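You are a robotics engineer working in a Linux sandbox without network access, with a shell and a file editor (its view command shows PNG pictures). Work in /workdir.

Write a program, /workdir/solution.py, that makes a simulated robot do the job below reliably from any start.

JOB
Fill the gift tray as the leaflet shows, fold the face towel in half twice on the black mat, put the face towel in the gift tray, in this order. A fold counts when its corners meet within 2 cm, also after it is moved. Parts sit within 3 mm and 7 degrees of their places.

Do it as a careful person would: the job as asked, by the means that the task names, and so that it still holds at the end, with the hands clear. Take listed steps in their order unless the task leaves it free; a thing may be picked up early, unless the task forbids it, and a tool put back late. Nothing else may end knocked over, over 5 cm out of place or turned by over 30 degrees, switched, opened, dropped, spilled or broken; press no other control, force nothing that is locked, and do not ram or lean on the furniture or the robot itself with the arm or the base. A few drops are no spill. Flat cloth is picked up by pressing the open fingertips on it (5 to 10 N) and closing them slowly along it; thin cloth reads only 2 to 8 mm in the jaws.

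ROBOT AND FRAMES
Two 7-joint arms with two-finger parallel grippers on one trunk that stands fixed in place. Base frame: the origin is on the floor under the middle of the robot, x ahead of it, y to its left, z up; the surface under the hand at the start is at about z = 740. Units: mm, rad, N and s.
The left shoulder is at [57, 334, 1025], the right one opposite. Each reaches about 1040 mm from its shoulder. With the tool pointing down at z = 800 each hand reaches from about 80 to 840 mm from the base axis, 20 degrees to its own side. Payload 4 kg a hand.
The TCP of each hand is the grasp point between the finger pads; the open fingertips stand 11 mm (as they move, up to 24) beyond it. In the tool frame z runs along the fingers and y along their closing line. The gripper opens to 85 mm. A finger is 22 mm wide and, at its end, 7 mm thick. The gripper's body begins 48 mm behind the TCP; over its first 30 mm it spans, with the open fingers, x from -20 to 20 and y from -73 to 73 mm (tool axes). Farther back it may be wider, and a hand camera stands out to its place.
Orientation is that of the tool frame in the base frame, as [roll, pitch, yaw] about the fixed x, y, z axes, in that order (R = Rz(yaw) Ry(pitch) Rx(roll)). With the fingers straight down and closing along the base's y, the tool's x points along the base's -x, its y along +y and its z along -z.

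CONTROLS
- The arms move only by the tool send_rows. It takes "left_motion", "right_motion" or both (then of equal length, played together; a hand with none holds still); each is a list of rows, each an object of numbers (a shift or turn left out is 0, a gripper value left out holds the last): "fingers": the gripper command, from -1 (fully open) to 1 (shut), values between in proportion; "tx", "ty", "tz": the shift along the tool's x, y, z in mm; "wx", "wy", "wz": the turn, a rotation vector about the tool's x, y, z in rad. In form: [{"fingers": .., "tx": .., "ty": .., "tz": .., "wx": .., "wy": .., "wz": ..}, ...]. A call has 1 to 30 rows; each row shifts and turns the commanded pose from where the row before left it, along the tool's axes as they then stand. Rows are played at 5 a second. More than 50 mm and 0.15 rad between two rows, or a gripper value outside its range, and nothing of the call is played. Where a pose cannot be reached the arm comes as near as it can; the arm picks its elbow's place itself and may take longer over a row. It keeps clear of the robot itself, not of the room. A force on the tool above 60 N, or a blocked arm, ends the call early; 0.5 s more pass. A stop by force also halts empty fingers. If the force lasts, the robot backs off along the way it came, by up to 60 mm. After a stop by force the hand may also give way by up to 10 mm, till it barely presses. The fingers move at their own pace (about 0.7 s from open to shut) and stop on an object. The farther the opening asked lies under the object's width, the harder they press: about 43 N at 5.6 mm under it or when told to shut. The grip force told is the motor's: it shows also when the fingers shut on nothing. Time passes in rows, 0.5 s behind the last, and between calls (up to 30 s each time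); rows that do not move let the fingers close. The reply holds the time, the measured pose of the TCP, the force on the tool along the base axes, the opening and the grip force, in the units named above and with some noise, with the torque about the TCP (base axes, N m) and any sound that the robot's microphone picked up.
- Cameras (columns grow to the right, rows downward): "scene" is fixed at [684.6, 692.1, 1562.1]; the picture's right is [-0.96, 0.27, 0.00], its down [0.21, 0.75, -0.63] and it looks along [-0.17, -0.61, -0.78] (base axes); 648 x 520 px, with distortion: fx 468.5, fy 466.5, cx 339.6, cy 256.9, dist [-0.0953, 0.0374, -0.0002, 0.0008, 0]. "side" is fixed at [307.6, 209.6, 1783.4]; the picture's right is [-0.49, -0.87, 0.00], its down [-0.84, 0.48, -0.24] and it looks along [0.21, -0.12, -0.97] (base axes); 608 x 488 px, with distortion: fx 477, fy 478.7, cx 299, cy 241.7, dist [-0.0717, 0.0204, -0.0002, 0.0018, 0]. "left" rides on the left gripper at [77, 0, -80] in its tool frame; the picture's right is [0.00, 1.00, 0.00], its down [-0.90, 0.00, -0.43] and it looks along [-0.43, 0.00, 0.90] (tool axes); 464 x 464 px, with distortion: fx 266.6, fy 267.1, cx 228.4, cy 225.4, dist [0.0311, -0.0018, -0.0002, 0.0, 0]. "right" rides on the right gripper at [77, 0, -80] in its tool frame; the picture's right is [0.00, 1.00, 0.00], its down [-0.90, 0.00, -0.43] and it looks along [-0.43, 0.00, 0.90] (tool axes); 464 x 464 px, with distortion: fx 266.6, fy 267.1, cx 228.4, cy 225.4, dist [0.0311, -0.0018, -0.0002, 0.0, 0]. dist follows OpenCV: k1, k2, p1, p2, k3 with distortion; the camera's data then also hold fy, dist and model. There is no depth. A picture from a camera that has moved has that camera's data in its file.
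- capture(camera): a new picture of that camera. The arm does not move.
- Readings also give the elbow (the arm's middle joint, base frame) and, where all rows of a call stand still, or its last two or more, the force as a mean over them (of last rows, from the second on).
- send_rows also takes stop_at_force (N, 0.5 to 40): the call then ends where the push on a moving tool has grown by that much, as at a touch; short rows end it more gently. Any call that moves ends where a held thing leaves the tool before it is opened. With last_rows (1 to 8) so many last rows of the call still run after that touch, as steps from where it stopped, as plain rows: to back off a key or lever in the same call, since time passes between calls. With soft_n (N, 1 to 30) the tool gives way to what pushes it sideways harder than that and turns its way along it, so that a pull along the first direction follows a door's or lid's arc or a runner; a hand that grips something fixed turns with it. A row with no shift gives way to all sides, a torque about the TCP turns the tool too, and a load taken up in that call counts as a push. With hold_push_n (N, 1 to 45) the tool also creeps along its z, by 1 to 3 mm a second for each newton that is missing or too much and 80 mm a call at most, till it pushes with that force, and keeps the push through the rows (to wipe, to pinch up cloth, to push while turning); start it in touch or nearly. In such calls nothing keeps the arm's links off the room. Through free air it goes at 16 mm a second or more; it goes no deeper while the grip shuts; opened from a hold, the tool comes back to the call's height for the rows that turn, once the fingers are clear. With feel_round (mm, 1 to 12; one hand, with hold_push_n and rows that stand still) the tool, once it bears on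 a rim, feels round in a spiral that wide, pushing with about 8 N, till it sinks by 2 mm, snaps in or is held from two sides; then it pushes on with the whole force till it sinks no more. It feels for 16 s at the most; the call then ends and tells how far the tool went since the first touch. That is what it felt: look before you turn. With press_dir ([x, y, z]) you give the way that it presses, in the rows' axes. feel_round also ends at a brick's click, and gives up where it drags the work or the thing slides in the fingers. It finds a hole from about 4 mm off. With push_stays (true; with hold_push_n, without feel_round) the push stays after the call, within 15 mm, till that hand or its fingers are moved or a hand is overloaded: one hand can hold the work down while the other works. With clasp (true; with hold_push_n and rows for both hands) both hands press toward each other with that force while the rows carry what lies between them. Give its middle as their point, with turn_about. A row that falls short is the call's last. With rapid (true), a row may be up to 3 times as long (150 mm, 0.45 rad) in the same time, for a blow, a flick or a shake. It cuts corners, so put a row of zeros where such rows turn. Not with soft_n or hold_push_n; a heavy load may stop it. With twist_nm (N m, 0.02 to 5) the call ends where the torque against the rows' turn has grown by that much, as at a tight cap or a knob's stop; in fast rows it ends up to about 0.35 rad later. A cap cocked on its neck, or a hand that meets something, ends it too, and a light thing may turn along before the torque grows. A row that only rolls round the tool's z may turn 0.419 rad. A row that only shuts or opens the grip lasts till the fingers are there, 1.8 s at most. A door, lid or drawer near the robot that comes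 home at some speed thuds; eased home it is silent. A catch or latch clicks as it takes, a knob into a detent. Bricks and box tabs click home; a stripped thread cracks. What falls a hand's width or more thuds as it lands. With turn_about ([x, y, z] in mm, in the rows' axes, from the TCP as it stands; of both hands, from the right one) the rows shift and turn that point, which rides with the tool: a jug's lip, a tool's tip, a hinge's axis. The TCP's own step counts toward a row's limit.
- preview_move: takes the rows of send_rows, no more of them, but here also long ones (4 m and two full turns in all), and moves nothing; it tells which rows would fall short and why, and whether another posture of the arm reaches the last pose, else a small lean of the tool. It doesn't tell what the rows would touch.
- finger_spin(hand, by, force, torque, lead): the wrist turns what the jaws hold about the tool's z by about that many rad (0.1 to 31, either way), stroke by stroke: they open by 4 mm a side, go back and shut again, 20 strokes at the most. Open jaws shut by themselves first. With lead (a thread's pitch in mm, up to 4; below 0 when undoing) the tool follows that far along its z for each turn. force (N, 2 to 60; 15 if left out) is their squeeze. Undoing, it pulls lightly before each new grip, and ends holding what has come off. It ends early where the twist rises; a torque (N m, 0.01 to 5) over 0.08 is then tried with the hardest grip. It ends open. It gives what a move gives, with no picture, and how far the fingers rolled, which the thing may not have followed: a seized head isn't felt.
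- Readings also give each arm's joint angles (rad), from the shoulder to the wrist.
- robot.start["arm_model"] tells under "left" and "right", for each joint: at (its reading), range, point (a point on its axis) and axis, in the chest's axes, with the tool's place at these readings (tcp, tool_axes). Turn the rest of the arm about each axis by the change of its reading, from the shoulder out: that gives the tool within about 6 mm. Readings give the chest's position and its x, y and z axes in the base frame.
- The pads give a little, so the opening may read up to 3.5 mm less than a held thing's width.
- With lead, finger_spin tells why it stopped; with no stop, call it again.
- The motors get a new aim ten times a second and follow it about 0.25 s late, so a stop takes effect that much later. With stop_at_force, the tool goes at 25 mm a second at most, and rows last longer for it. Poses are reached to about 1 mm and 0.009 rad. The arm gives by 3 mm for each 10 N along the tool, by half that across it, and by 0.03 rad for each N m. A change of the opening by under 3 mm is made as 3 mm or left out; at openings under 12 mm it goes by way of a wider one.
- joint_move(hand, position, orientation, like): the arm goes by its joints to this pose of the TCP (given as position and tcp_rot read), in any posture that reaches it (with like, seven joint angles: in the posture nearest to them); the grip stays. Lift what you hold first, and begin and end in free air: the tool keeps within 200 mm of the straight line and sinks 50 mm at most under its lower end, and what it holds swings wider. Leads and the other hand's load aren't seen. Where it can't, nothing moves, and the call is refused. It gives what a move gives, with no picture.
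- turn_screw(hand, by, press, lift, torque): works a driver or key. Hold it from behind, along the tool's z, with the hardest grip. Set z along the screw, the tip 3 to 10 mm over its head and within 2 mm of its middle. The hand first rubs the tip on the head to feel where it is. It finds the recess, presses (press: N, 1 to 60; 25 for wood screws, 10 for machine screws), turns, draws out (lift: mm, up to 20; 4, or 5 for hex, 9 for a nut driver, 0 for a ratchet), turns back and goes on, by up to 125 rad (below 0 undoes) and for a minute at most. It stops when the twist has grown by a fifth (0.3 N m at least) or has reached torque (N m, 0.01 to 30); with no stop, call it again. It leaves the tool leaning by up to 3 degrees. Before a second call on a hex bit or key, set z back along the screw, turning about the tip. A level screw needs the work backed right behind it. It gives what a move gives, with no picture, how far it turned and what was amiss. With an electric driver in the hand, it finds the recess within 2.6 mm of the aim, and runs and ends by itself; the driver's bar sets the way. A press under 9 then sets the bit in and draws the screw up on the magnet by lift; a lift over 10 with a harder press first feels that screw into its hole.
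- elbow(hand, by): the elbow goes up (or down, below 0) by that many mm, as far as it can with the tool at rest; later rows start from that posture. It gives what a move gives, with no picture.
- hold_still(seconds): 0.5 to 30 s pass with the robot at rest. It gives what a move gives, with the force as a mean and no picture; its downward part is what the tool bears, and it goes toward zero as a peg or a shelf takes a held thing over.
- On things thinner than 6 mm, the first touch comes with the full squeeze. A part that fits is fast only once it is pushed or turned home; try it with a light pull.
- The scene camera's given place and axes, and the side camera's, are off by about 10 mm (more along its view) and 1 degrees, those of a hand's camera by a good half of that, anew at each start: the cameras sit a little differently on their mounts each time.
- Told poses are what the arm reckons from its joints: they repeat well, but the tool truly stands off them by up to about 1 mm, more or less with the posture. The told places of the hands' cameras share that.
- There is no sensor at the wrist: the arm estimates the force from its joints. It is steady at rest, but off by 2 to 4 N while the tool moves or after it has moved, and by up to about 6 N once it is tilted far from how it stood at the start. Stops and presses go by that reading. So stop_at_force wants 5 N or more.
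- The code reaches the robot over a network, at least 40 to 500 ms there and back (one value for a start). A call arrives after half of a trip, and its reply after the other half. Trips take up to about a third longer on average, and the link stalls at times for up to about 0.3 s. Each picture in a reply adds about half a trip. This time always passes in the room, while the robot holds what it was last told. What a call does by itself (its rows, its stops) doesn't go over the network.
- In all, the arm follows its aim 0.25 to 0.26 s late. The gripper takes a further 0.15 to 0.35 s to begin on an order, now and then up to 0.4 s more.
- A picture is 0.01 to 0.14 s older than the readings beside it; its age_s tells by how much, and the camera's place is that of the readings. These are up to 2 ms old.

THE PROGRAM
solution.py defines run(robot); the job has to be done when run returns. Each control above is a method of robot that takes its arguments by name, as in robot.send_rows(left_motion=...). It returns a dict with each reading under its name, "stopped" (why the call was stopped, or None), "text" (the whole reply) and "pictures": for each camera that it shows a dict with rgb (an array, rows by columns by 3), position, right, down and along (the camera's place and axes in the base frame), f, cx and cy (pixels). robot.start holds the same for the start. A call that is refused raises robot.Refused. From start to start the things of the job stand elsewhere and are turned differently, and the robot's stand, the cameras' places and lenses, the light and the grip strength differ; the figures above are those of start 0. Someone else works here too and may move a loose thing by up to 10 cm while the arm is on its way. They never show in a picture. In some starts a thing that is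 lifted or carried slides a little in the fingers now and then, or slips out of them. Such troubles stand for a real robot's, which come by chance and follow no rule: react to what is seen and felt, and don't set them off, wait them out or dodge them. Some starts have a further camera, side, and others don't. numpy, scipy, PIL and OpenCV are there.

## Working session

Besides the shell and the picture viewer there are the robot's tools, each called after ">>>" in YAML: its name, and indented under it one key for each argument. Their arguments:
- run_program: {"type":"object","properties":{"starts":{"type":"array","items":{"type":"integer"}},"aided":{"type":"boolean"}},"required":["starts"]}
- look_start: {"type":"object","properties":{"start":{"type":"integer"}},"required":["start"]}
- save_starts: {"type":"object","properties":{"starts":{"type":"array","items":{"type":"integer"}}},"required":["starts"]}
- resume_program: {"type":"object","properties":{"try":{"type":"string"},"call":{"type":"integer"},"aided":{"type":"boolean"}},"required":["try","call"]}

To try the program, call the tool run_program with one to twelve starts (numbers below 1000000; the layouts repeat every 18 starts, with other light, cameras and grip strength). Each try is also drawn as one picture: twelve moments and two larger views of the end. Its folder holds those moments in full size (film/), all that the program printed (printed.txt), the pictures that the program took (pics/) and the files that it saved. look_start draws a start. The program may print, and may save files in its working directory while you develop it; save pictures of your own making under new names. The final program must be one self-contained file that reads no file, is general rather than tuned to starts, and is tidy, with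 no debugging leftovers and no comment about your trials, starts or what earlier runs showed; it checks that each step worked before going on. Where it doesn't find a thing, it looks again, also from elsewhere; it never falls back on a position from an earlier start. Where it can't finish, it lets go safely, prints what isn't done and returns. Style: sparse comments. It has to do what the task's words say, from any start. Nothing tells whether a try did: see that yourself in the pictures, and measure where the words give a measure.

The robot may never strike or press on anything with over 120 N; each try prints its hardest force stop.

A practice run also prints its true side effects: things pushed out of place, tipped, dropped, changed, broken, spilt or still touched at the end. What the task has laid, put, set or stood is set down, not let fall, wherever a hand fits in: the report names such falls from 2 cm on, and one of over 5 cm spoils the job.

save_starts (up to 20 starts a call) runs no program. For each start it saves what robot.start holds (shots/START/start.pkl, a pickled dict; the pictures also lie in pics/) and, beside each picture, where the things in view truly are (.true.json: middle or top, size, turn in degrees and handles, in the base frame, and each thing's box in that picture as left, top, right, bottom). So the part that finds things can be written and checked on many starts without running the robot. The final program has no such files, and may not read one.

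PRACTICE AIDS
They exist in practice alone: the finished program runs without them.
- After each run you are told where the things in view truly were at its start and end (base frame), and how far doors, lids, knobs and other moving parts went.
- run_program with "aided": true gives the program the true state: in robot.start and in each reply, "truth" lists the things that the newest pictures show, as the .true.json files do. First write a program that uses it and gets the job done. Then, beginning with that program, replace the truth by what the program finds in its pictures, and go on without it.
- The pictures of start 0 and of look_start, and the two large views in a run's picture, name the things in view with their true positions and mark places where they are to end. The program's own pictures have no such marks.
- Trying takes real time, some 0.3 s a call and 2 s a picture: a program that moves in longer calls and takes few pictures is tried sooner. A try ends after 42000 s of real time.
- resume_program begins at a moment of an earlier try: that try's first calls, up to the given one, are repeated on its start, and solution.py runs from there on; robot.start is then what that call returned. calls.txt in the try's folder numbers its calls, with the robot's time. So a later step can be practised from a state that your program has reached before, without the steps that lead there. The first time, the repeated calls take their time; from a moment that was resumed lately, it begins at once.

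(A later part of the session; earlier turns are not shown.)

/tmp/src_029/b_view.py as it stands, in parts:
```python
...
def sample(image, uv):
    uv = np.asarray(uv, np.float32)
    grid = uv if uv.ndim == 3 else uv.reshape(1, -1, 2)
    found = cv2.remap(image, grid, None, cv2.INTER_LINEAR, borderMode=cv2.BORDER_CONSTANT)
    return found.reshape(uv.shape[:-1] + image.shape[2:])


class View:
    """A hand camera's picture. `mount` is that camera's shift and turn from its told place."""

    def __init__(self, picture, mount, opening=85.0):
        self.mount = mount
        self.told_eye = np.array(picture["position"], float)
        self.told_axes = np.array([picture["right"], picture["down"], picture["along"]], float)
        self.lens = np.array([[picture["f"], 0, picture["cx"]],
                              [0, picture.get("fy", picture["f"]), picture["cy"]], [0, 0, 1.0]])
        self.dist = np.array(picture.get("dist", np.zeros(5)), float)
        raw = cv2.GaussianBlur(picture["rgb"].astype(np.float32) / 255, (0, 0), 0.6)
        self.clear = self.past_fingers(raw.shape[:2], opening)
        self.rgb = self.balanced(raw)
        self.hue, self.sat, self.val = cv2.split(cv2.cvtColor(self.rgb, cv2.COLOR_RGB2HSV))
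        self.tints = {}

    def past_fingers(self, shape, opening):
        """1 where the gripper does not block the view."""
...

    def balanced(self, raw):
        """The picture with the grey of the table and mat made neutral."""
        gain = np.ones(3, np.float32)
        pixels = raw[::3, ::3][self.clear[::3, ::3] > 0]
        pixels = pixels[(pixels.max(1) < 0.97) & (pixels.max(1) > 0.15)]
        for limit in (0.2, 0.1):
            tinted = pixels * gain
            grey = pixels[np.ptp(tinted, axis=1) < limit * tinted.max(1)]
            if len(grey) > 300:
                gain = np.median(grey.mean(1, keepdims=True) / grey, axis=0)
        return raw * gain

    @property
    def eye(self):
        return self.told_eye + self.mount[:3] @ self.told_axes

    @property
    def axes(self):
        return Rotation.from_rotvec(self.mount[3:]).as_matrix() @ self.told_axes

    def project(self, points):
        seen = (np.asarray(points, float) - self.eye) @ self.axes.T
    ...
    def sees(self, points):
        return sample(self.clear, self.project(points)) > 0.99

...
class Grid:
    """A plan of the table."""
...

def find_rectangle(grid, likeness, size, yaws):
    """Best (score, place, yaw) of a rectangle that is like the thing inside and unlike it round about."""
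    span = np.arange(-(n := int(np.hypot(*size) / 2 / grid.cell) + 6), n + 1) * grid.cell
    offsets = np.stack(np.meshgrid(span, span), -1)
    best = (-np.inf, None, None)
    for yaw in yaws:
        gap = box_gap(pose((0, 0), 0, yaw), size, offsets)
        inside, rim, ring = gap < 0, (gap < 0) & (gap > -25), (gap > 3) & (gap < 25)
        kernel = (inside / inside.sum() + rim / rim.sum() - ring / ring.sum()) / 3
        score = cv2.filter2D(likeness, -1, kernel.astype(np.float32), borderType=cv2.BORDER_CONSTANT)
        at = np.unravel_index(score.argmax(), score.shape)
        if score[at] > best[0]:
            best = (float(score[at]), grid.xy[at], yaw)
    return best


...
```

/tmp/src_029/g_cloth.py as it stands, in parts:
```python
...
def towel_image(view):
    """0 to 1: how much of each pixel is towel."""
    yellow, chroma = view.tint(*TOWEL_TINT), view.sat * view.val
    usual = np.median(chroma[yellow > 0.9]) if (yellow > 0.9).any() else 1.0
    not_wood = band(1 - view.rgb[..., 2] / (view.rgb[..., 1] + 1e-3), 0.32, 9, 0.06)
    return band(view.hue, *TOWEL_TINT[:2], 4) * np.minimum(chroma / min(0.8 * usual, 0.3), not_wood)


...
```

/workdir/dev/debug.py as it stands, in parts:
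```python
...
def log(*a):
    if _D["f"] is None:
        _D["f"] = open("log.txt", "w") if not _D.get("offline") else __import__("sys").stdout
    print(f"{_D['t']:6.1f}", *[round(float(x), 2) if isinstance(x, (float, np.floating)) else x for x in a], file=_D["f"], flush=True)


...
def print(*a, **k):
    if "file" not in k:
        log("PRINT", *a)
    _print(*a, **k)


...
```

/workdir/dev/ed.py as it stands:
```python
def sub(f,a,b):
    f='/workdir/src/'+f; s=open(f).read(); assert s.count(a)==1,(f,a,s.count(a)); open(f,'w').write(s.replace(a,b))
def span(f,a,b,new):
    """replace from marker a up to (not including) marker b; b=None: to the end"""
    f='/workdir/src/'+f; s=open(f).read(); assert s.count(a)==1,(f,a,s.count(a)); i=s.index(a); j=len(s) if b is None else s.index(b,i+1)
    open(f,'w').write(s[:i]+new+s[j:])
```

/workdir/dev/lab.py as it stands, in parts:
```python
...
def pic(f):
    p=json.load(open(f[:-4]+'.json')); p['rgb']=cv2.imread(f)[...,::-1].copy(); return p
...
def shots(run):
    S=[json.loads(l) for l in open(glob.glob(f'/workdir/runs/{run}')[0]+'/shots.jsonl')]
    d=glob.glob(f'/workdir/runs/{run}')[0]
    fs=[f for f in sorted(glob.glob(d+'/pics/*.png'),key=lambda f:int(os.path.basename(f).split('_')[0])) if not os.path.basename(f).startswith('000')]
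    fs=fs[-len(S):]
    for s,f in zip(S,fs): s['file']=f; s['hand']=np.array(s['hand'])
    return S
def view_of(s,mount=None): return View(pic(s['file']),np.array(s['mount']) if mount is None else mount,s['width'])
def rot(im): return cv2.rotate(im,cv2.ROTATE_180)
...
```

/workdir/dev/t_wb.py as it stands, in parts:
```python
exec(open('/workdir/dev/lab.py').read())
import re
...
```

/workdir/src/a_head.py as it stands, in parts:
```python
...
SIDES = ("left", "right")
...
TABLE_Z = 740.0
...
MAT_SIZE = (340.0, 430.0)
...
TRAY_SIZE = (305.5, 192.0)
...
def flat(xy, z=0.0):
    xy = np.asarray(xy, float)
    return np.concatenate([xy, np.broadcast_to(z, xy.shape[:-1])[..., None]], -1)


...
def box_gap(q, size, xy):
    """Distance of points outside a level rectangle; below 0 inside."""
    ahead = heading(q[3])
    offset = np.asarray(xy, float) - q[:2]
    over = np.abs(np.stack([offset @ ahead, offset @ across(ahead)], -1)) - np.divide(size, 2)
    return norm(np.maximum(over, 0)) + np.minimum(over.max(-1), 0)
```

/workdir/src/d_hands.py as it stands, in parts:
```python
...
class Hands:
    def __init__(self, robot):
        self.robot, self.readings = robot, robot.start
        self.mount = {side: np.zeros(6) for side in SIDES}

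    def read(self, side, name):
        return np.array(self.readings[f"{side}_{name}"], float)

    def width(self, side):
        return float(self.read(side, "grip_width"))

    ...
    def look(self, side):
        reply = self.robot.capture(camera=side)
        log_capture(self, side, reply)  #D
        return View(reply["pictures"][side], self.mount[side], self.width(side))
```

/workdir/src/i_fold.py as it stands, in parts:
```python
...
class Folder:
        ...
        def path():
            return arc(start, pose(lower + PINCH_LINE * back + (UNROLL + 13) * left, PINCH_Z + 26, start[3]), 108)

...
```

```bash
cd /workdir && python - <<'EOF'
exec(open('/workdir/dev/ed.py').read())
span('b_view.py','''    def balanced(self, raw):''','''    @property
    def eye''','')
sub('b_view.py','''    def __init__(self, picture, mount, opening=85.0):''','''    def __init__(self, picture, mount, opening, gain=1.0):''')
sub('b_view.py','''        raw = cv2.GaussianBlur(picture["rgb"].astype(np.float32) / 255, (0, 0), 0.6)
        self.clear = self.past_fingers(raw.shape[:2], opening)
        self.rgb = self.balanced(raw)
''','''        self.rgb = cv2.GaussianBlur((picture["rgb"] / 255 * gain).astype(np.float32), (0, 0), 0.6)
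        self.clear = self.past_fingers(self.rgb.shape[:2], opening)
''')
sub('b_view.py','''def find_rectangle(grid, likeness''','''def white_balance(view):
    """The gains for red, green and blue that make the table's grey neutral."""
    points = flat(Grid((200, -380), (750, 380), 6).xy.reshape(-1, 2), TABLE_Z)
    pixels = sample(view.rgb, view.project(points))[view.sees(points)]
    gain = np.ones(3)
    for limit in (0.36, 0.16, 0.1):
        tinted = pixels * gain
        grey = pixels[(np.ptp(tinted, axis=1) < limit * tinted.max(1)) & (pixels.max(1) < 0.97)]
        if len(grey) > 200:
            grey = grey[grey.max(1) > 0.6 * np.percentile(grey.max(1), 90)]
            gain = np.median(grey.mean(1, keepdims=True) / grey, axis=0)
    return gain


def find_rectangle(grid, likeness''')
sub('d_hands.py','''        self.mount = {side: np.zeros(6) for side in SIDES}
''','''        self.mount = {side: np.zeros(6) for side in SIDES}
        self.gain = {}
''')
sub('d_hands.py','''        return View(reply["pictures"][side], self.mount[side], self.width(side))
''','''        taken = reply["pictures"][side], self.mount[side], self.width(side)
        if side not in self.gain:
            self.gain[side] = white_balance(View(*taken))
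        return View(*taken, self.gain[side])
''')
s=open('/workdir/dev/lab.py').read()
s=s.replace('''def view_of(s,mount=None): return View(pic(s['file']),np.array(s['mount']) if mount is None else mount,s['width'])''','''_G={}
def gain_of(s):
    d=os.path.dirname(s['file']); k=(d,s['side'])
    if k not in _G:
        fs=sorted((f for f in glob.glob(f"{d}/*_{s['side']}.png") if not os.path.basename(f).startswith('000')),key=lambda f:int(os.path.basename(f).split('_')[0]))
        _G[k]=white_balance(View(pic(fs[0]),np.zeros(6),85.0)) if s['side']!='scene' else 1.0
    return _G[k]
def view_of(s,mount=None): return View(pic(s['file']),np.array(s['mount']) if mount is None else mount,s['width'],gain_of(s))''')
open('/workdir/dev/lab.py','w').write(s)
EOF
python dev/t_wb.py 030; python dev/t_wb.py 029; cat dev/x_state.py
```

```text
_start19 | l table 0.97 1.09 0.67 sd 0.00 0.00 mat 0.97 1.06 now 0.96 1.11 sd 0.00 0.00 | r table 1.01 1.05 0.61 sd 0.01 0.00 mat 1.02 1.02 now 1.00 1.07 sd 0.00 0.00
_start21 | l table 0.94 1.07 0.67 sd 0.00 0.00 mat 0.94 1.04 now 0.94 1.07 sd 0.00 0.00 | r table 1.02 1.03 0.64 sd 0.00 0.00 mat 1.03 1.00 now 1.02 1.04 sd 0.00 0.00
_start23 | l table 0.98 1.05 0.60 sd 0.00 0.00 mat 0.98 1.02 now 0.98 1.05 sd 0.00 0.00 | r table 0.95 1.07 0.67 sd 0.00 0.00 mat 0.95 1.04 now 0.95 1.07 sd 0.00 0.00
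_start24 | l table 0.98 1.17 0.65 sd 0.00 0.00 mat 0.98 1.15 now 0.97 1.17 sd 0.00 0.00 | r table 0.98 1.03 0.60 sd 0.00 0.00 mat 0.98 1.00 now 0.98 1.04 sd 0.00 0.00
_start25 | l table 0.97 1.05 0.67 sd 0.00 0.00 mat 0.97 1.02 now 0.97 1.06 sd 0.00 0.00 | r table 0.99 1.02 0.66 sd 0.00 0.00 mat 1.00 0.98 now 0.99 1.02 sd 0.00 0.00
_start26 | l table 1.01 1.04 0.65 sd 0.00 0.00 mat 1.02 1.01 now 1.01 1.04 sd 0.00 0.00 | r table 0.99 1.06 0.60 sd 0.00 0.00 mat 0.99 1.02 now 0.99 1.06 sd 0.00 0.00
_start27 | l table 1.07 0.95 0.70 sd 0.00 0.00 mat 1.08 0.90 now 1.07 0.95 sd 0.00 0.00 | r table 1.04 0.95 0.65 sd 0.00 0.01 mat 1.06 0.90 now 1.04 0.95 sd 0.00 0.00
_start29 | l table 0.98 1.05 0.69 sd 0.00 0.00 mat 0.98 1.02 now 0.98 1.06 sd 0.00 0.00 | r table 0.96 1.06 0.63 sd 0.00 0.00 mat 0.96 1.02 now 0.95 1.08 sd 0.00 0.00
_start30 | l table 0.98 1.02 0.71 sd 0.00 0.00 mat 0.98 0.98 now 0.98 1.02 sd 0.00 0.00 | r table 0.96 1.03 0.82 sd 0.00 0.00 mat 0.96 0.99 now 0.96 1.03 sd 0.00 0.00
_start33 | l table 1.03 1.03 0.73 sd 0.00 0.00 mat 1.04 1.00 now 1.03 1.03 sd 0.00 0.00 | r table 1.02 1.04 0.67 sd 0.00 0.00 mat 1.03 1.00 now 1.02 1.04 sd 0.00 0.00
_start34 | l table 0.91 1.14 0.81 sd 0.00 0.00 mat 0.90 1.12 now 0.91 1.15 sd 0.00 0.00 | r table 0.95 1.09 0.71 sd 0.00 0.00 mat 0.95 1.06 now 0.94 1.12 sd 0.00 0.00
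_start35 | l table 0.94 1.05 0.66 sd 0.00 0.00 mat 0.94 1.02 now 0.94 1.05 sd 0.00 0.00 | r table 0.97 1.01 0.66 sd 0.00 0.00 mat 0.98 0.97 now 0.97 1.02 sd 0.00 0.00
9_start0 | l table 0.99 1.01 0.69 sd 0.00 0.00 mat 0.99 0.98 now 0.98 1.03 sd 0.00 0.00 | r table 0.98 1.01 0.66 sd 0.00 0.00 mat 0.98 0.97 now 0.98 1.01 sd 0.00 0.00
9_start1 | l table 0.97 1.02 0.76 sd 0.00 0.00 mat 0.96 0.99 now 0.97 1.03 sd 0.00 0.00 | r table 0.96 1.04 0.83 sd 0.00 0.00 mat 0.96 1.01 now 0.96 1.05 sd 0.00 0.00
_start10 | l table 0.99 1.06 0.70 sd 0.00 0.00 mat 0.99 1.03 now 0.99 1.06 sd 0.00 0.00 | r table 0.96 1.07 0.71 sd 0.00 0.00 mat 0.96 1.04 now 0.96 1.07 sd 0.00 0.00
_start13 | l table 0.98 1.07 0.70 sd 0.00 0.00 mat 0.98 1.04 now 0.97 1.09 sd 0.00 0.00 | r table 1.00 1.03 0.71 sd 0.00 0.00 mat 1.01 1.00 now 1.00 1.04 sd 0.00 0.00
_start14 | l table 0.95 1.06 0.80 sd 0.00 0.00 mat 0.94 1.02 now 0.94 1.06 sd 0.00 0.00 | r table 0.96 1.09 0.73 sd 0.00 0.00 mat 0.95 1.06 now 0.96 1.09 sd 0.00 0.00
_start15 | l table 0.97 1.09 0.65 sd 0.00 0.00 mat 0.97 1.05 now 0.97 1.09 sd 0.00 0.00 | r table 0.97 1.07 0.63 sd 0.00 0.00 mat 0.97 1.04 now 0.97 1.07 sd 0.00 0.00
_start17 | l table 1.01 1.00 0.67 sd 0.00 0.00 mat 1.01 0.96 now 1.00 1.01 sd 0.00 0.00 | r table 1.02 1.00 0.65 sd 0.00 0.00 mat 1.03 0.95 now 1.02 1.00 sd 0.00 0.00
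9_start2 | l table 0.96 1.06 0.84 sd 0.00 0.00 mat 0.95 1.04 now 0.95 1.07 sd 0.00 0.00 | r table 0.95 1.08 0.72 sd 0.00 0.00 mat 0.95 1.05 now 0.95 1.08 sd 0.00 0.00
9_start4 | l table 1.01 0.99 0.74 sd 0.00 0.00 mat 1.02 0.95 now 1.01 1.00 sd 0.00 0.00 | r table 0.95 1.03 0.59 sd 0.00 0.00 mat 0.95 0.98 now 0.95 1.04 sd 0.00 0.00
9_start5 | l table 0.97 1.10 0.67 sd 0.00 0.00 mat 0.96 1.08 now 0.96 1.10 sd 0.00 0.00 | r table 1.06 1.00 0.78 sd 0.01 0.00 mat 1.08 0.96 now 1.06 1.00 sd 0.00 0.00
9_start7 | l table 0.93 1.11 0.80 sd 0.00 0.00 mat 0.92 1.08 now 0.93 1.11 sd 0.00 0.00 | r table 0.96 1.08 0.62 sd 0.00 0.00 mat 0.96 1.04 now 0.96 1.08 sd 0.00 0.00
9_start9 | l table 0.96 1.06 0.76 sd 0.00 0.00 mat 0.96 1.03 now 0.96 1.06 sd 0.00 0.00 | r table 0.98 1.04 0.67 sd 0.00 0.00 mat 0.98 1.01 now 0.97 1.05 sd 0.00 0.00


def restored(robot):
    hands = Hands(robot)
    _take_truth(robot.start)
    for side, mount in {'left': [3.7661254070726677, 5.229456843288414, 0.0726117387864615, -0.009184255899285593, -0.008646810184552827, -0.0009035611939359004], 'right': [3.042113482398296, 2.242539267847649, -4.851147431365017, -0.0029938346377892753, -0.004020230834522994, 0.0030062543643921873]}.items():
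        hands.mount[side][:] = mount
    table = Table(hands)
    table.mat, table.tray, table.filled = np.array([574.96, 79.25, 742.0, 0.0, -0.0, -0.0]), np.array([579.34, -205.88, 771.5, 3.48, 0.0, 0.01]), list(PARTS)
    table.places = {part: table.pocket(part) for part in PARTS}
    return hands, table
```

```bash
cd /workdir && cat > dev/t_hue.py <<'EOF'
exec(open('/workdir/dev/lab.py').read())
import re
for d in sorted(glob.glob(f'/workdir/runs/{sys.argv[1]}_*')):
    S=[s for s in shots(os.path.basename(d)) if s['side']!='scene']
    cal=[l for l in open(d+'/log.txt') if 'calibrated' in l]
    m=re.findall(r'\[(.*?)\]',cal[-1]); mat,tray=(np.array(x.split(),float) for x in m[:2])
    t1=min([float(l.split()[0]) for l in open(d+'/log.txt') if '   laid' in l]+[1e9])
    G=Grid(mat[:2]-(230,500),mat[:2]+(200,330),5).xy.reshape(-1,2)
    out=d[-7:]
    for side in SIDES:
        T=[];W=[]
        for s in [s for s in S if s['side']==side and s['t']<t1-40][::3]:
            v=view_of(s); hsv=np.dstack([v.hue,v.sat,v.val,towel_image(v)])
            P=flat(G[(box_gap(mat,MAT_SIZE,G)<0)&(box_gap(tray,TRAY_SIZE,G)>70)],746); c=sample(hsv,v.project(P))[v.sees(P)]
            c=c[(c[:,1]>0.35)&(c[:,0]>25)&(c[:,0]<85)]
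            if len(c)>300: T.append(np.r_[np.percentile(c[:,0],[3,50,97]),np.median(c[:,1]),(c[:,3]>0.5).mean()])
            P=flat(G[box_gap(tray,TRAY_SIZE,G)<-12],760); c=sample(hsv,v.project(P))[v.sees(P)]
            c=c[(c[:,1]>0.15)&(c[:,0]>15)&(c[:,0]<70)]
            if len(c)>300: W.append(np.r_[np.percentile(c[:,0],[3,50,97]),np.median(c[:,1]),(c[:,3]>0.5).mean()])
        T=np.array(T or [[0]*5]);W=np.array(W or [[0]*5])
        out+=f" | {side[0]} towel h {T[:,0].min():.0f} {np.median(T[:,1]):.0f} {T[:,2].max():.0f} s {T[:,3].min():.2f} ok {T[:,4].min():.2f} wood h {np.median(W[:,1]):.0f} {W[:,2].max():.0f} s {np.median(W[:,3]):.2f} bad {W[:,4].max():.2f}"
    print(out)
EOF
python dev/t_hue.py 030; python dev/t_hue.py 029
```

```text
start19 | l towel h 44 48 52 s 0.54 ok 0.96 wood h 35 38 s 0.41 bad 0.01 | r towel h 40 47 49 s 0.53 ok 0.92 wood h 35 47 s 0.40 bad 0.01
start21 | l towel h 41 47 55 s 0.54 ok 0.95 wood h 35 45 s 0.41 bad 0.00 | r towel h 38 47 49 s 0.53 ok 0.90 wood h 34 37 s 0.40 bad 0.01
start23 | l towel h 42 47 49 s 0.55 ok 0.96 wood h 35 36 s 0.43 bad 0.00 | r towel h 41 47 48 s 0.54 ok 0.95 wood h 35 39 s 0.43 bad 0.01
start24 | l towel h 43 47 64 s 0.48 ok 0.96 wood h 39 53 s 0.39 bad 0.02 | r towel h 42 47 49 s 0.52 ok 0.88 wood h 35 38 s 0.40 bad 0.01
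start25 | l towel h 43 47 49 s 0.55 ok 0.98 wood h 35 41 s 0.42 bad 0.01 | r towel h 42 47 49 s 0.51 ok 0.94 wood h 35 37 s 0.40 bad 0.00
start26 | l towel h 44 47 50 s 0.54 ok 0.97 wood h 35 37 s 0.40 bad 0.00 | r towel h 43 47 49 s 0.53 ok 0.92 wood h 35 37 s 0.41 bad 0.01
start27 | l towel h 42 47 49 s 0.53 ok 0.91 wood h 34 55 s 0.42 bad 0.02 | r towel h 42 47 48 s 0.52 ok 0.89 wood h 34 38 s 0.40 bad 0.01
start29 | l towel h 43 47 49 s 0.53 ok 0.97 wood h 35 40 s 0.42 bad 0.00 | r towel h 42 47 49 s 0.52 ok 0.91 wood h 34 53 s 0.39 bad 0.04
start30 | l towel h 40 48 54 s 0.50 ok 0.91 wood h 36 41 s 0.37 bad 0.00 | r towel h 39 48 67 s 0.49 ok 0.94 wood h 35 64 s 0.38 bad 0.01
start33 | l towel h 44 47 49 s 0.55 ok 0.95 wood h 35 35 s 0.41 bad 0.00 | r towel h 43 47 48 s 0.54 ok 0.97 wood h 35 41 s 0.40 bad 0.01
start34 | l towel h 43 54 72 s 0.43 ok 0.97 wood h 38 67 s 0.36 bad 0.01 | r towel h 42 48 52 s 0.49 ok 0.93 wood h 35 65 s 0.40 bad 0.01
start35 | l towel h 42 47 49 s 0.54 ok 0.96 wood h 35 40 s 0.42 bad 0.00 | r towel h 42 47 48 s 0.54 ok 0.94 wood h 35 60 s 0.41 bad 0.01
_start0 | l towel h 43 48 57 s 0.46 ok 0.97 wood h 35 38 s 0.39 bad 0.00 | r towel h 41 47 54 s 0.51 ok 0.94 wood h 35 39 s 0.40 bad 0.00
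_start1 | l towel h 44 49 57 s 0.46 ok 0.98 wood h 36 39 s 0.38 bad 0.01 | r towel h 41 48 67 s 0.49 ok 0.95 wood h 39 67 s 0.37 bad 0.01
start10 | l towel h 42 47 51 s 0.53 ok 0.95 wood h 35 37 s 0.39 bad 0.00 | r towel h 42 47 51 s 0.52 ok 0.91 wood h 35 42 s 0.39 bad 0.02
start13 | l towel h 43 48 53 s 0.49 ok 0.97 wood h 36 39 s 0.37 bad 0.00 | r towel h 43 47 56 s 0.51 ok 0.95 wood h 35 47 s 0.40 bad 0.01
start14 | l towel h 42 49 60 s 0.43 ok 0.98 wood h 37 45 s 0.41 bad 0.00 | r towel h 38 48 66 s 0.50 ok 0.94 wood h 36 49 s 0.39 bad 0.01
start15 | l towel h 43 47 51 s 0.53 ok 0.94 wood h 36 37 s 0.45 bad 0.00 | r towel h 42 47 49 s 0.54 ok 0.96 wood h 35 38 s 0.42 bad 0.01
start17 | l towel h 42 47 49 s 0.53 ok 0.92 wood h 35 41 s 0.40 bad 0.00 | r towel h 42 47 49 s 0.52 ok 0.94 wood h 34 59 s 0.39 bad 0.01
_start2 | l towel h 40 50 68 s 0.47 ok 0.95 wood h 37 48 s 0.36 bad 0.00 | r towel h 26 48 63 s 0.51 ok 0.91 wood h 37 47 s 0.39 bad 0.01
_start4 | l towel h 44 49 57 s 0.49 ok 0.97 wood h 35 37 s 0.41 bad 0.00 | r towel h 31 48 53 s 0.53 ok 0.93 wood h 35 41 s 0.40 bad 0.00
_start5 | l towel h 41 49 56 s 0.43 ok 0.96 wood h 36 41 s 0.40 bad 0.00 | r towel h 41 48 53 s 0.50 ok 0.94 wood h 36 46 s 0.40 bad 0.01
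_start7 | l towel h 42 48 62 s 0.52 ok 0.96 wood h 35 46 s 0.42 bad 0.02 | r towel h 39 48 51 s 0.52 ok 0.93 wood h 35 53 s 0.40 bad 0.02
_start9 | l towel h 41 47 61 s 0.52 ok 0.81 wood h 35 42 s 0.43 bad 0.02 | r towel h 40 48 54 s 0.54 ok 0.85 wood h 35 39 s 0.41 bad 0.01
```

```bash
cd /workdir && python dev/cyc.py 030; for s in 19 21 23 24 25 26 29 30 33 35; do echo -n "$s: "; grep -h "took" runs/030_start$s/log.txt | tail -1 | awk '{printf "%s N; w1 ", $4}'; grep -h "pinch left" runs/030_start$s/log.txt | sed 's/.* w \([0-9.]*\).*/\1/' | tr '\n' ' '; echo; done
```

```text
19  939.7 362/126/127   6, -4  -3,-10 | 185/130/131   0, -5  -1,-12  -4,  1 =13
19 1357.2 362/126/125   5, -1   5, -8 | 182/131/131   0, -1   5, -8   0,  4 =13 | w9.6>8.4 | 181/132/130   3, -6  10,-15   3,  2 =18 bay-12 v0 P5
19 1804.2 366/127/131   7,-11  -6,-16 | 182/129/132   8,-11   7, -9  15, -4 =15 | w12.0>11.2 | 177/135/136   7,-18   9,-20  11,-18 =22 bay-18 v0
19 2195.5 362/127/125   2, -6   2, -5 | 185/131/130  -2, -6   1,-12  -4,  4 =16 | w10.0>8.8 | 183/133/129   1, -1   7,-11   6,  8 =19 bay-11 v0
21  572.6 361/124/127   2, -8  -5,-13 | 183/128/128   2, -8  -3,-11  -1, -2 =11 | w4.4>3.7 | 187/174/137 109,-16   5,120  27,-14 =172 REJ
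21  907.5 358/125/125   0, -2  -3, -4 | 181/128/127  -2, -1  -6, -8  -7, 10 =18 | w12.9>10.8 | 179/129/128  -2,  7   1,  0  -2, 14 =14 bay-13 v0 P5
21 1696.4 362/123/126   7, -7  -2,-16 | 182/128/131   5, -8  -5, -7  -4, -1 =11 | w14.7>10.3 | 175/136/126   9, -7   1, -8   5, -2 =11 bay-16 v0
23  495.6 359/126/128   4, -2  -4, -4 | 181/130/128   0, -1  -2, -5  -5, 11 =16 | w13.9>8.9 | 180/132/128   2, -9   1, -8   3,  3 =12 bay-18 v0 P5
23  882.0 362/126/126   6, -5  -1,-10 | 182/130/131   4, -5  -2, -7  -5,  5 =13 | w11.6>8.2 | 188/131/125   3,-24   0,-24  -4, -8 =24 bay-16 v0
23 1303.0 357/125/126   1, -8  -3, -9 | 181/128/126  -4, -5   3,-12   2,  0 =12 | w12.5>8.2 | 181/127/131   1,-14  10,-16  11, -2 =19 bay-15 v0
23 1837.7 359/125/126   4, -7   3, -8 | 183/131/132   5, -5   4,-12  -3,  0 =14 | w10.6>7.6 | 188/134/127  10, -8   9,-18   6,-10 =21 bay-13 v0
24  632.2 361/123/126   5, -4  -5, -5 | 181/128/129   1, -2   4, -7   2,  9 =16 | w9.2>8.8 | 180/134/154  16,-12  26,-14  28, -1 =29 REJ
24 1135.6 359/128/124  -8, -3   4, -3 | 182/137/128  -8, -3  -9, -9 -17,  9 =20 REJ
24 1555.9 365/122/125   1,-10   1,-14 | 184/128/129   0, -9   4,-16   1, -2 =16 | w11.2>8.8 | 181/128/140   5,-11  18,-16  15,  1 =24 REJ
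24 1912.2 365/124/127   2,-10  -1,-12 | 183/128/130   1,-10  -5,-12  -5, -7 =13 | w10.0>8.8 | 182/132/128   0,-10  -6, -5  -7, -2 =10 bay-16 v0 P5
25  980.2 362/125/123   6,-12   2,-19 | 181/129/131   5,-12  -1,-14  -2,-10 =14 | w12.1>10.4 | 175/132/136   9, -9   2, -9  -2, -6 =13 bay-18 v0 P5
25 1427.0 357/124/126   9, -2  -3,-10 | 182/130/131   2, -3   3,-11  -1,  0 =12 | w9.2>7.9 | 188/126/133   0, -6   0,-20  -5,-12 =20 bay-12 v0
25 1906.8 360/125/122   3, -7   1, -7 | 183/130/129  -1, -5  -5, -9  -8,  7 =16 | w10.4>9.2
26  658.5 362/125/126   5, -5   2, -9 | 183/132/130   5, -4   8,-10   2,  5 =16 | w13.6>10.4 | 182/131/132   3,-12  10,-15   8, -2 =18 bay-15 v0 P5
26 1292.7 362/127/125  -2, -5   4, -3 | 184/131/128  -4, -4   2, -9  -4,  7 =17 | w14.5>9.6 | 181/136/129   3,-12  11,-12   6,  7 =19 bay-19 v0
26 1708.9 365/125/127   2,-13   1,-12 | 183/131/132   3,-10   0,-11   0, -7 =11 | w12.5>10.7 | 181/134/138   7,-10   8,-10  11,-10 =15 REJ
29  564.4 362/126/126   5, -9  -3,-10 | 183/129/130   1, -8  -6,-13  -6, -2 =14 | w13.2>10.8 | 180/132/132   7, -9   1, -6   4,  1 =11 bay-19 v0 P5
29 1001.0 363/126/124   6,-12   0,-14 | 182/129/131   5, -9  -1,-11  -2, -3 =11 | w12.3>11.1 | 174/126/134   8,-13   4,-16   2,-12 =16 bay-19 v0
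29 1440.8 363/127/125   6,-12  -1,-17 | 182/128/131   4,-10  -5, -9  -4, -3 =11
30  541.0 365/126/126  12,-11  -4,-14 | 183/127/129  11,-11   0, -9   3, -4 =16 | w6.8>2.9 | 209/137/120 -13,-25 -115, 40 -64,-59 =122 REJ
30  964.1 358/126/124  10, -1  -2, -9 | 181/128/128   7, -2   1, -8   0,  3 =11 | w14.8>9.7 | 179/130/131   9, -5   4, -6   4,  9 =15 bay-12 v0 P5
30 1518.8 361/123/126   0, -9  -6,-12 | 182/125/127  -1, -7   0, -8   1,  4 =12
33  514.2 359/125/128   4, -3  -1, -7 | 180/130/129   0, -3   2, -7   0,  8 =16 | w11.9>8.6 | 182/130/129  -1,-25   4,-24  13,-12 =25 bay-17 v0 P5
33  988.2 362/129/133  18, -5  -8,-20 | 184/131/131  18, -7   3, -9   8, -8 =19 | w11.9>10.1 | 181/134/136  16,-12   2,-16  13,-19 =23 bay-11 v0
33 1355.1 358/124/125   4, -5   1, -9 | 182/131/131   4, -5   4, -9   0,  4 =14 | w13.0>8.6 | 186/132/126   3,-20   8,-21   4, -4 =23 bay-18 v0
35  514.2 360/125/126   3, -6  -6, -5 | 182/128/128   0, -6  -3,-10  -3,  4 =14 | w12.9>9.2 | 180/132/132   6,-10   5, -9   7, -1 =12 bay-18 v0 P5
35  979.6 359/126/123  -1, -5  -1, -5 | 182/133/128  -2, -3  -9, -6 -12, 11 =17 | w13.3>11.9 | 177/133/130  -2, -3  -8, -3 -15, 15 =22 bay-15 v0
35 1551.3 361/123/128   6, -7  -6,-18 | 182/129/130   3, -7  -2, -7   1, -5 =8 | w13.6>11.2 | 175/129/134   4,-10  -1, -7   0, -5 =11 bay-14 v0
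strip 33 median [[4.0, -6.0], [-1.0, -10.0]] sd [[4.4, 3.4], [3.3, 4.7]]
mat 33 median [[1.0, -5.0], [0.0, -9.0], [-2.0, 1.0]] sd [[4.7, 3.1], [4.3, 2.4], [5.4, 5.7]]
tray 28 median [[3.5, -10.0], [4.0, -11.5], [4.5, -2.0]] sd [[20.2, 6.9], [23.3, 26.8], [15.7, 13.5]]
19: 42.2 N; w1 4.0 6.0 5.2 6.0 4.4 5.2 4.0 4.8 4.4 4.0 4.0 6.8 1.2 4.0 2.8 4.8 4.4 6.8 4.4 4.4 4.0 4.0 4.0 6.4 
21: 42.4 N; w1 4.4 3.9 4.4 6.9 6.9 4.4 3.9 3.9 7.1 9.9 3.9 6.9 3.2 4.8 2.3 4.4 7.1 5.3 3.9 4.4 4.4 4.4 6.9 
23: 39.8 N; w1 4.3 4.0 5.3 8.9 5.6 4.3 4.0 4.0 4.0 6.9 12.5 7.9 4.0 4.0 4.3 4.3 3.3 7.6 11.2 4.3 0.3 4.3 4.3 5.0 6.9 3.3 4.3 7.9 
24: 42.7 N; w1 4.4 4.4 4.0 7.5 14.4 7.5 6.8 4.0 4.0 4.0 4.0 4.0 7.5 4.8 3.6 4.8 4.0 2.3 4.4 5.6 6.0 16.0 7.2 4.4 4.0 4.4 8.1 
25: 39.8 N; w1 4.3 6.5 5.2 4.0 4.3 6.5 8.8 7.2 4.0 4.0 7.6 4.9 4.3 4.3 4.3 4.0 7.9 4.3 4.3 4.0 4.3 4.0 7.9 
26: 23.1 N; w1 5.2 4.9 5.2 4.9 4.9 7.5 12.8 8.7 4.3 4.3 6.4 6.4 5.2 4.9 4.3 4.3 8.1 13.9 4.9 4.9 4.9 3.2 4.9 8.7 
29: 35.0 N; w1 4.8 4.5 4.5 7.2 6.3 7.2 4.8 4.8 5.7 6.9 4.8 4.8 4.5 4.8 5.1 3.9 7.2 7.2 7.5 4.5 3.9 
30: 20.7 N; w1 4.0 4.8 4.4 4.8 5.1 7.6 10.8 8.0 6.8 6.8 4.8 4.8 4.8 8.0 14.4 6.1 12.3 6.5 6.5 4.8 4.8 4.8 3.6 7.6 11.2 
33: 35.1 N; w1 4.3 4.3 4.7 7.2 7.2 3.6 4.7 4.7 5.0 6.1 7.2 4.7 4.7 4.0 4.0 5.8 7.6 16.9 6.5 6.8 7.6 
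35: 33.1 N; w1 4.4 4.8 4.4 7.5 13.9 6.8 7.1 7.1 4.4 4.4 4.4 8.2 12.2 9.2 4.8 4.4 5.1 2.7 4.4 4.4 7.5 15.6 7.1 
```

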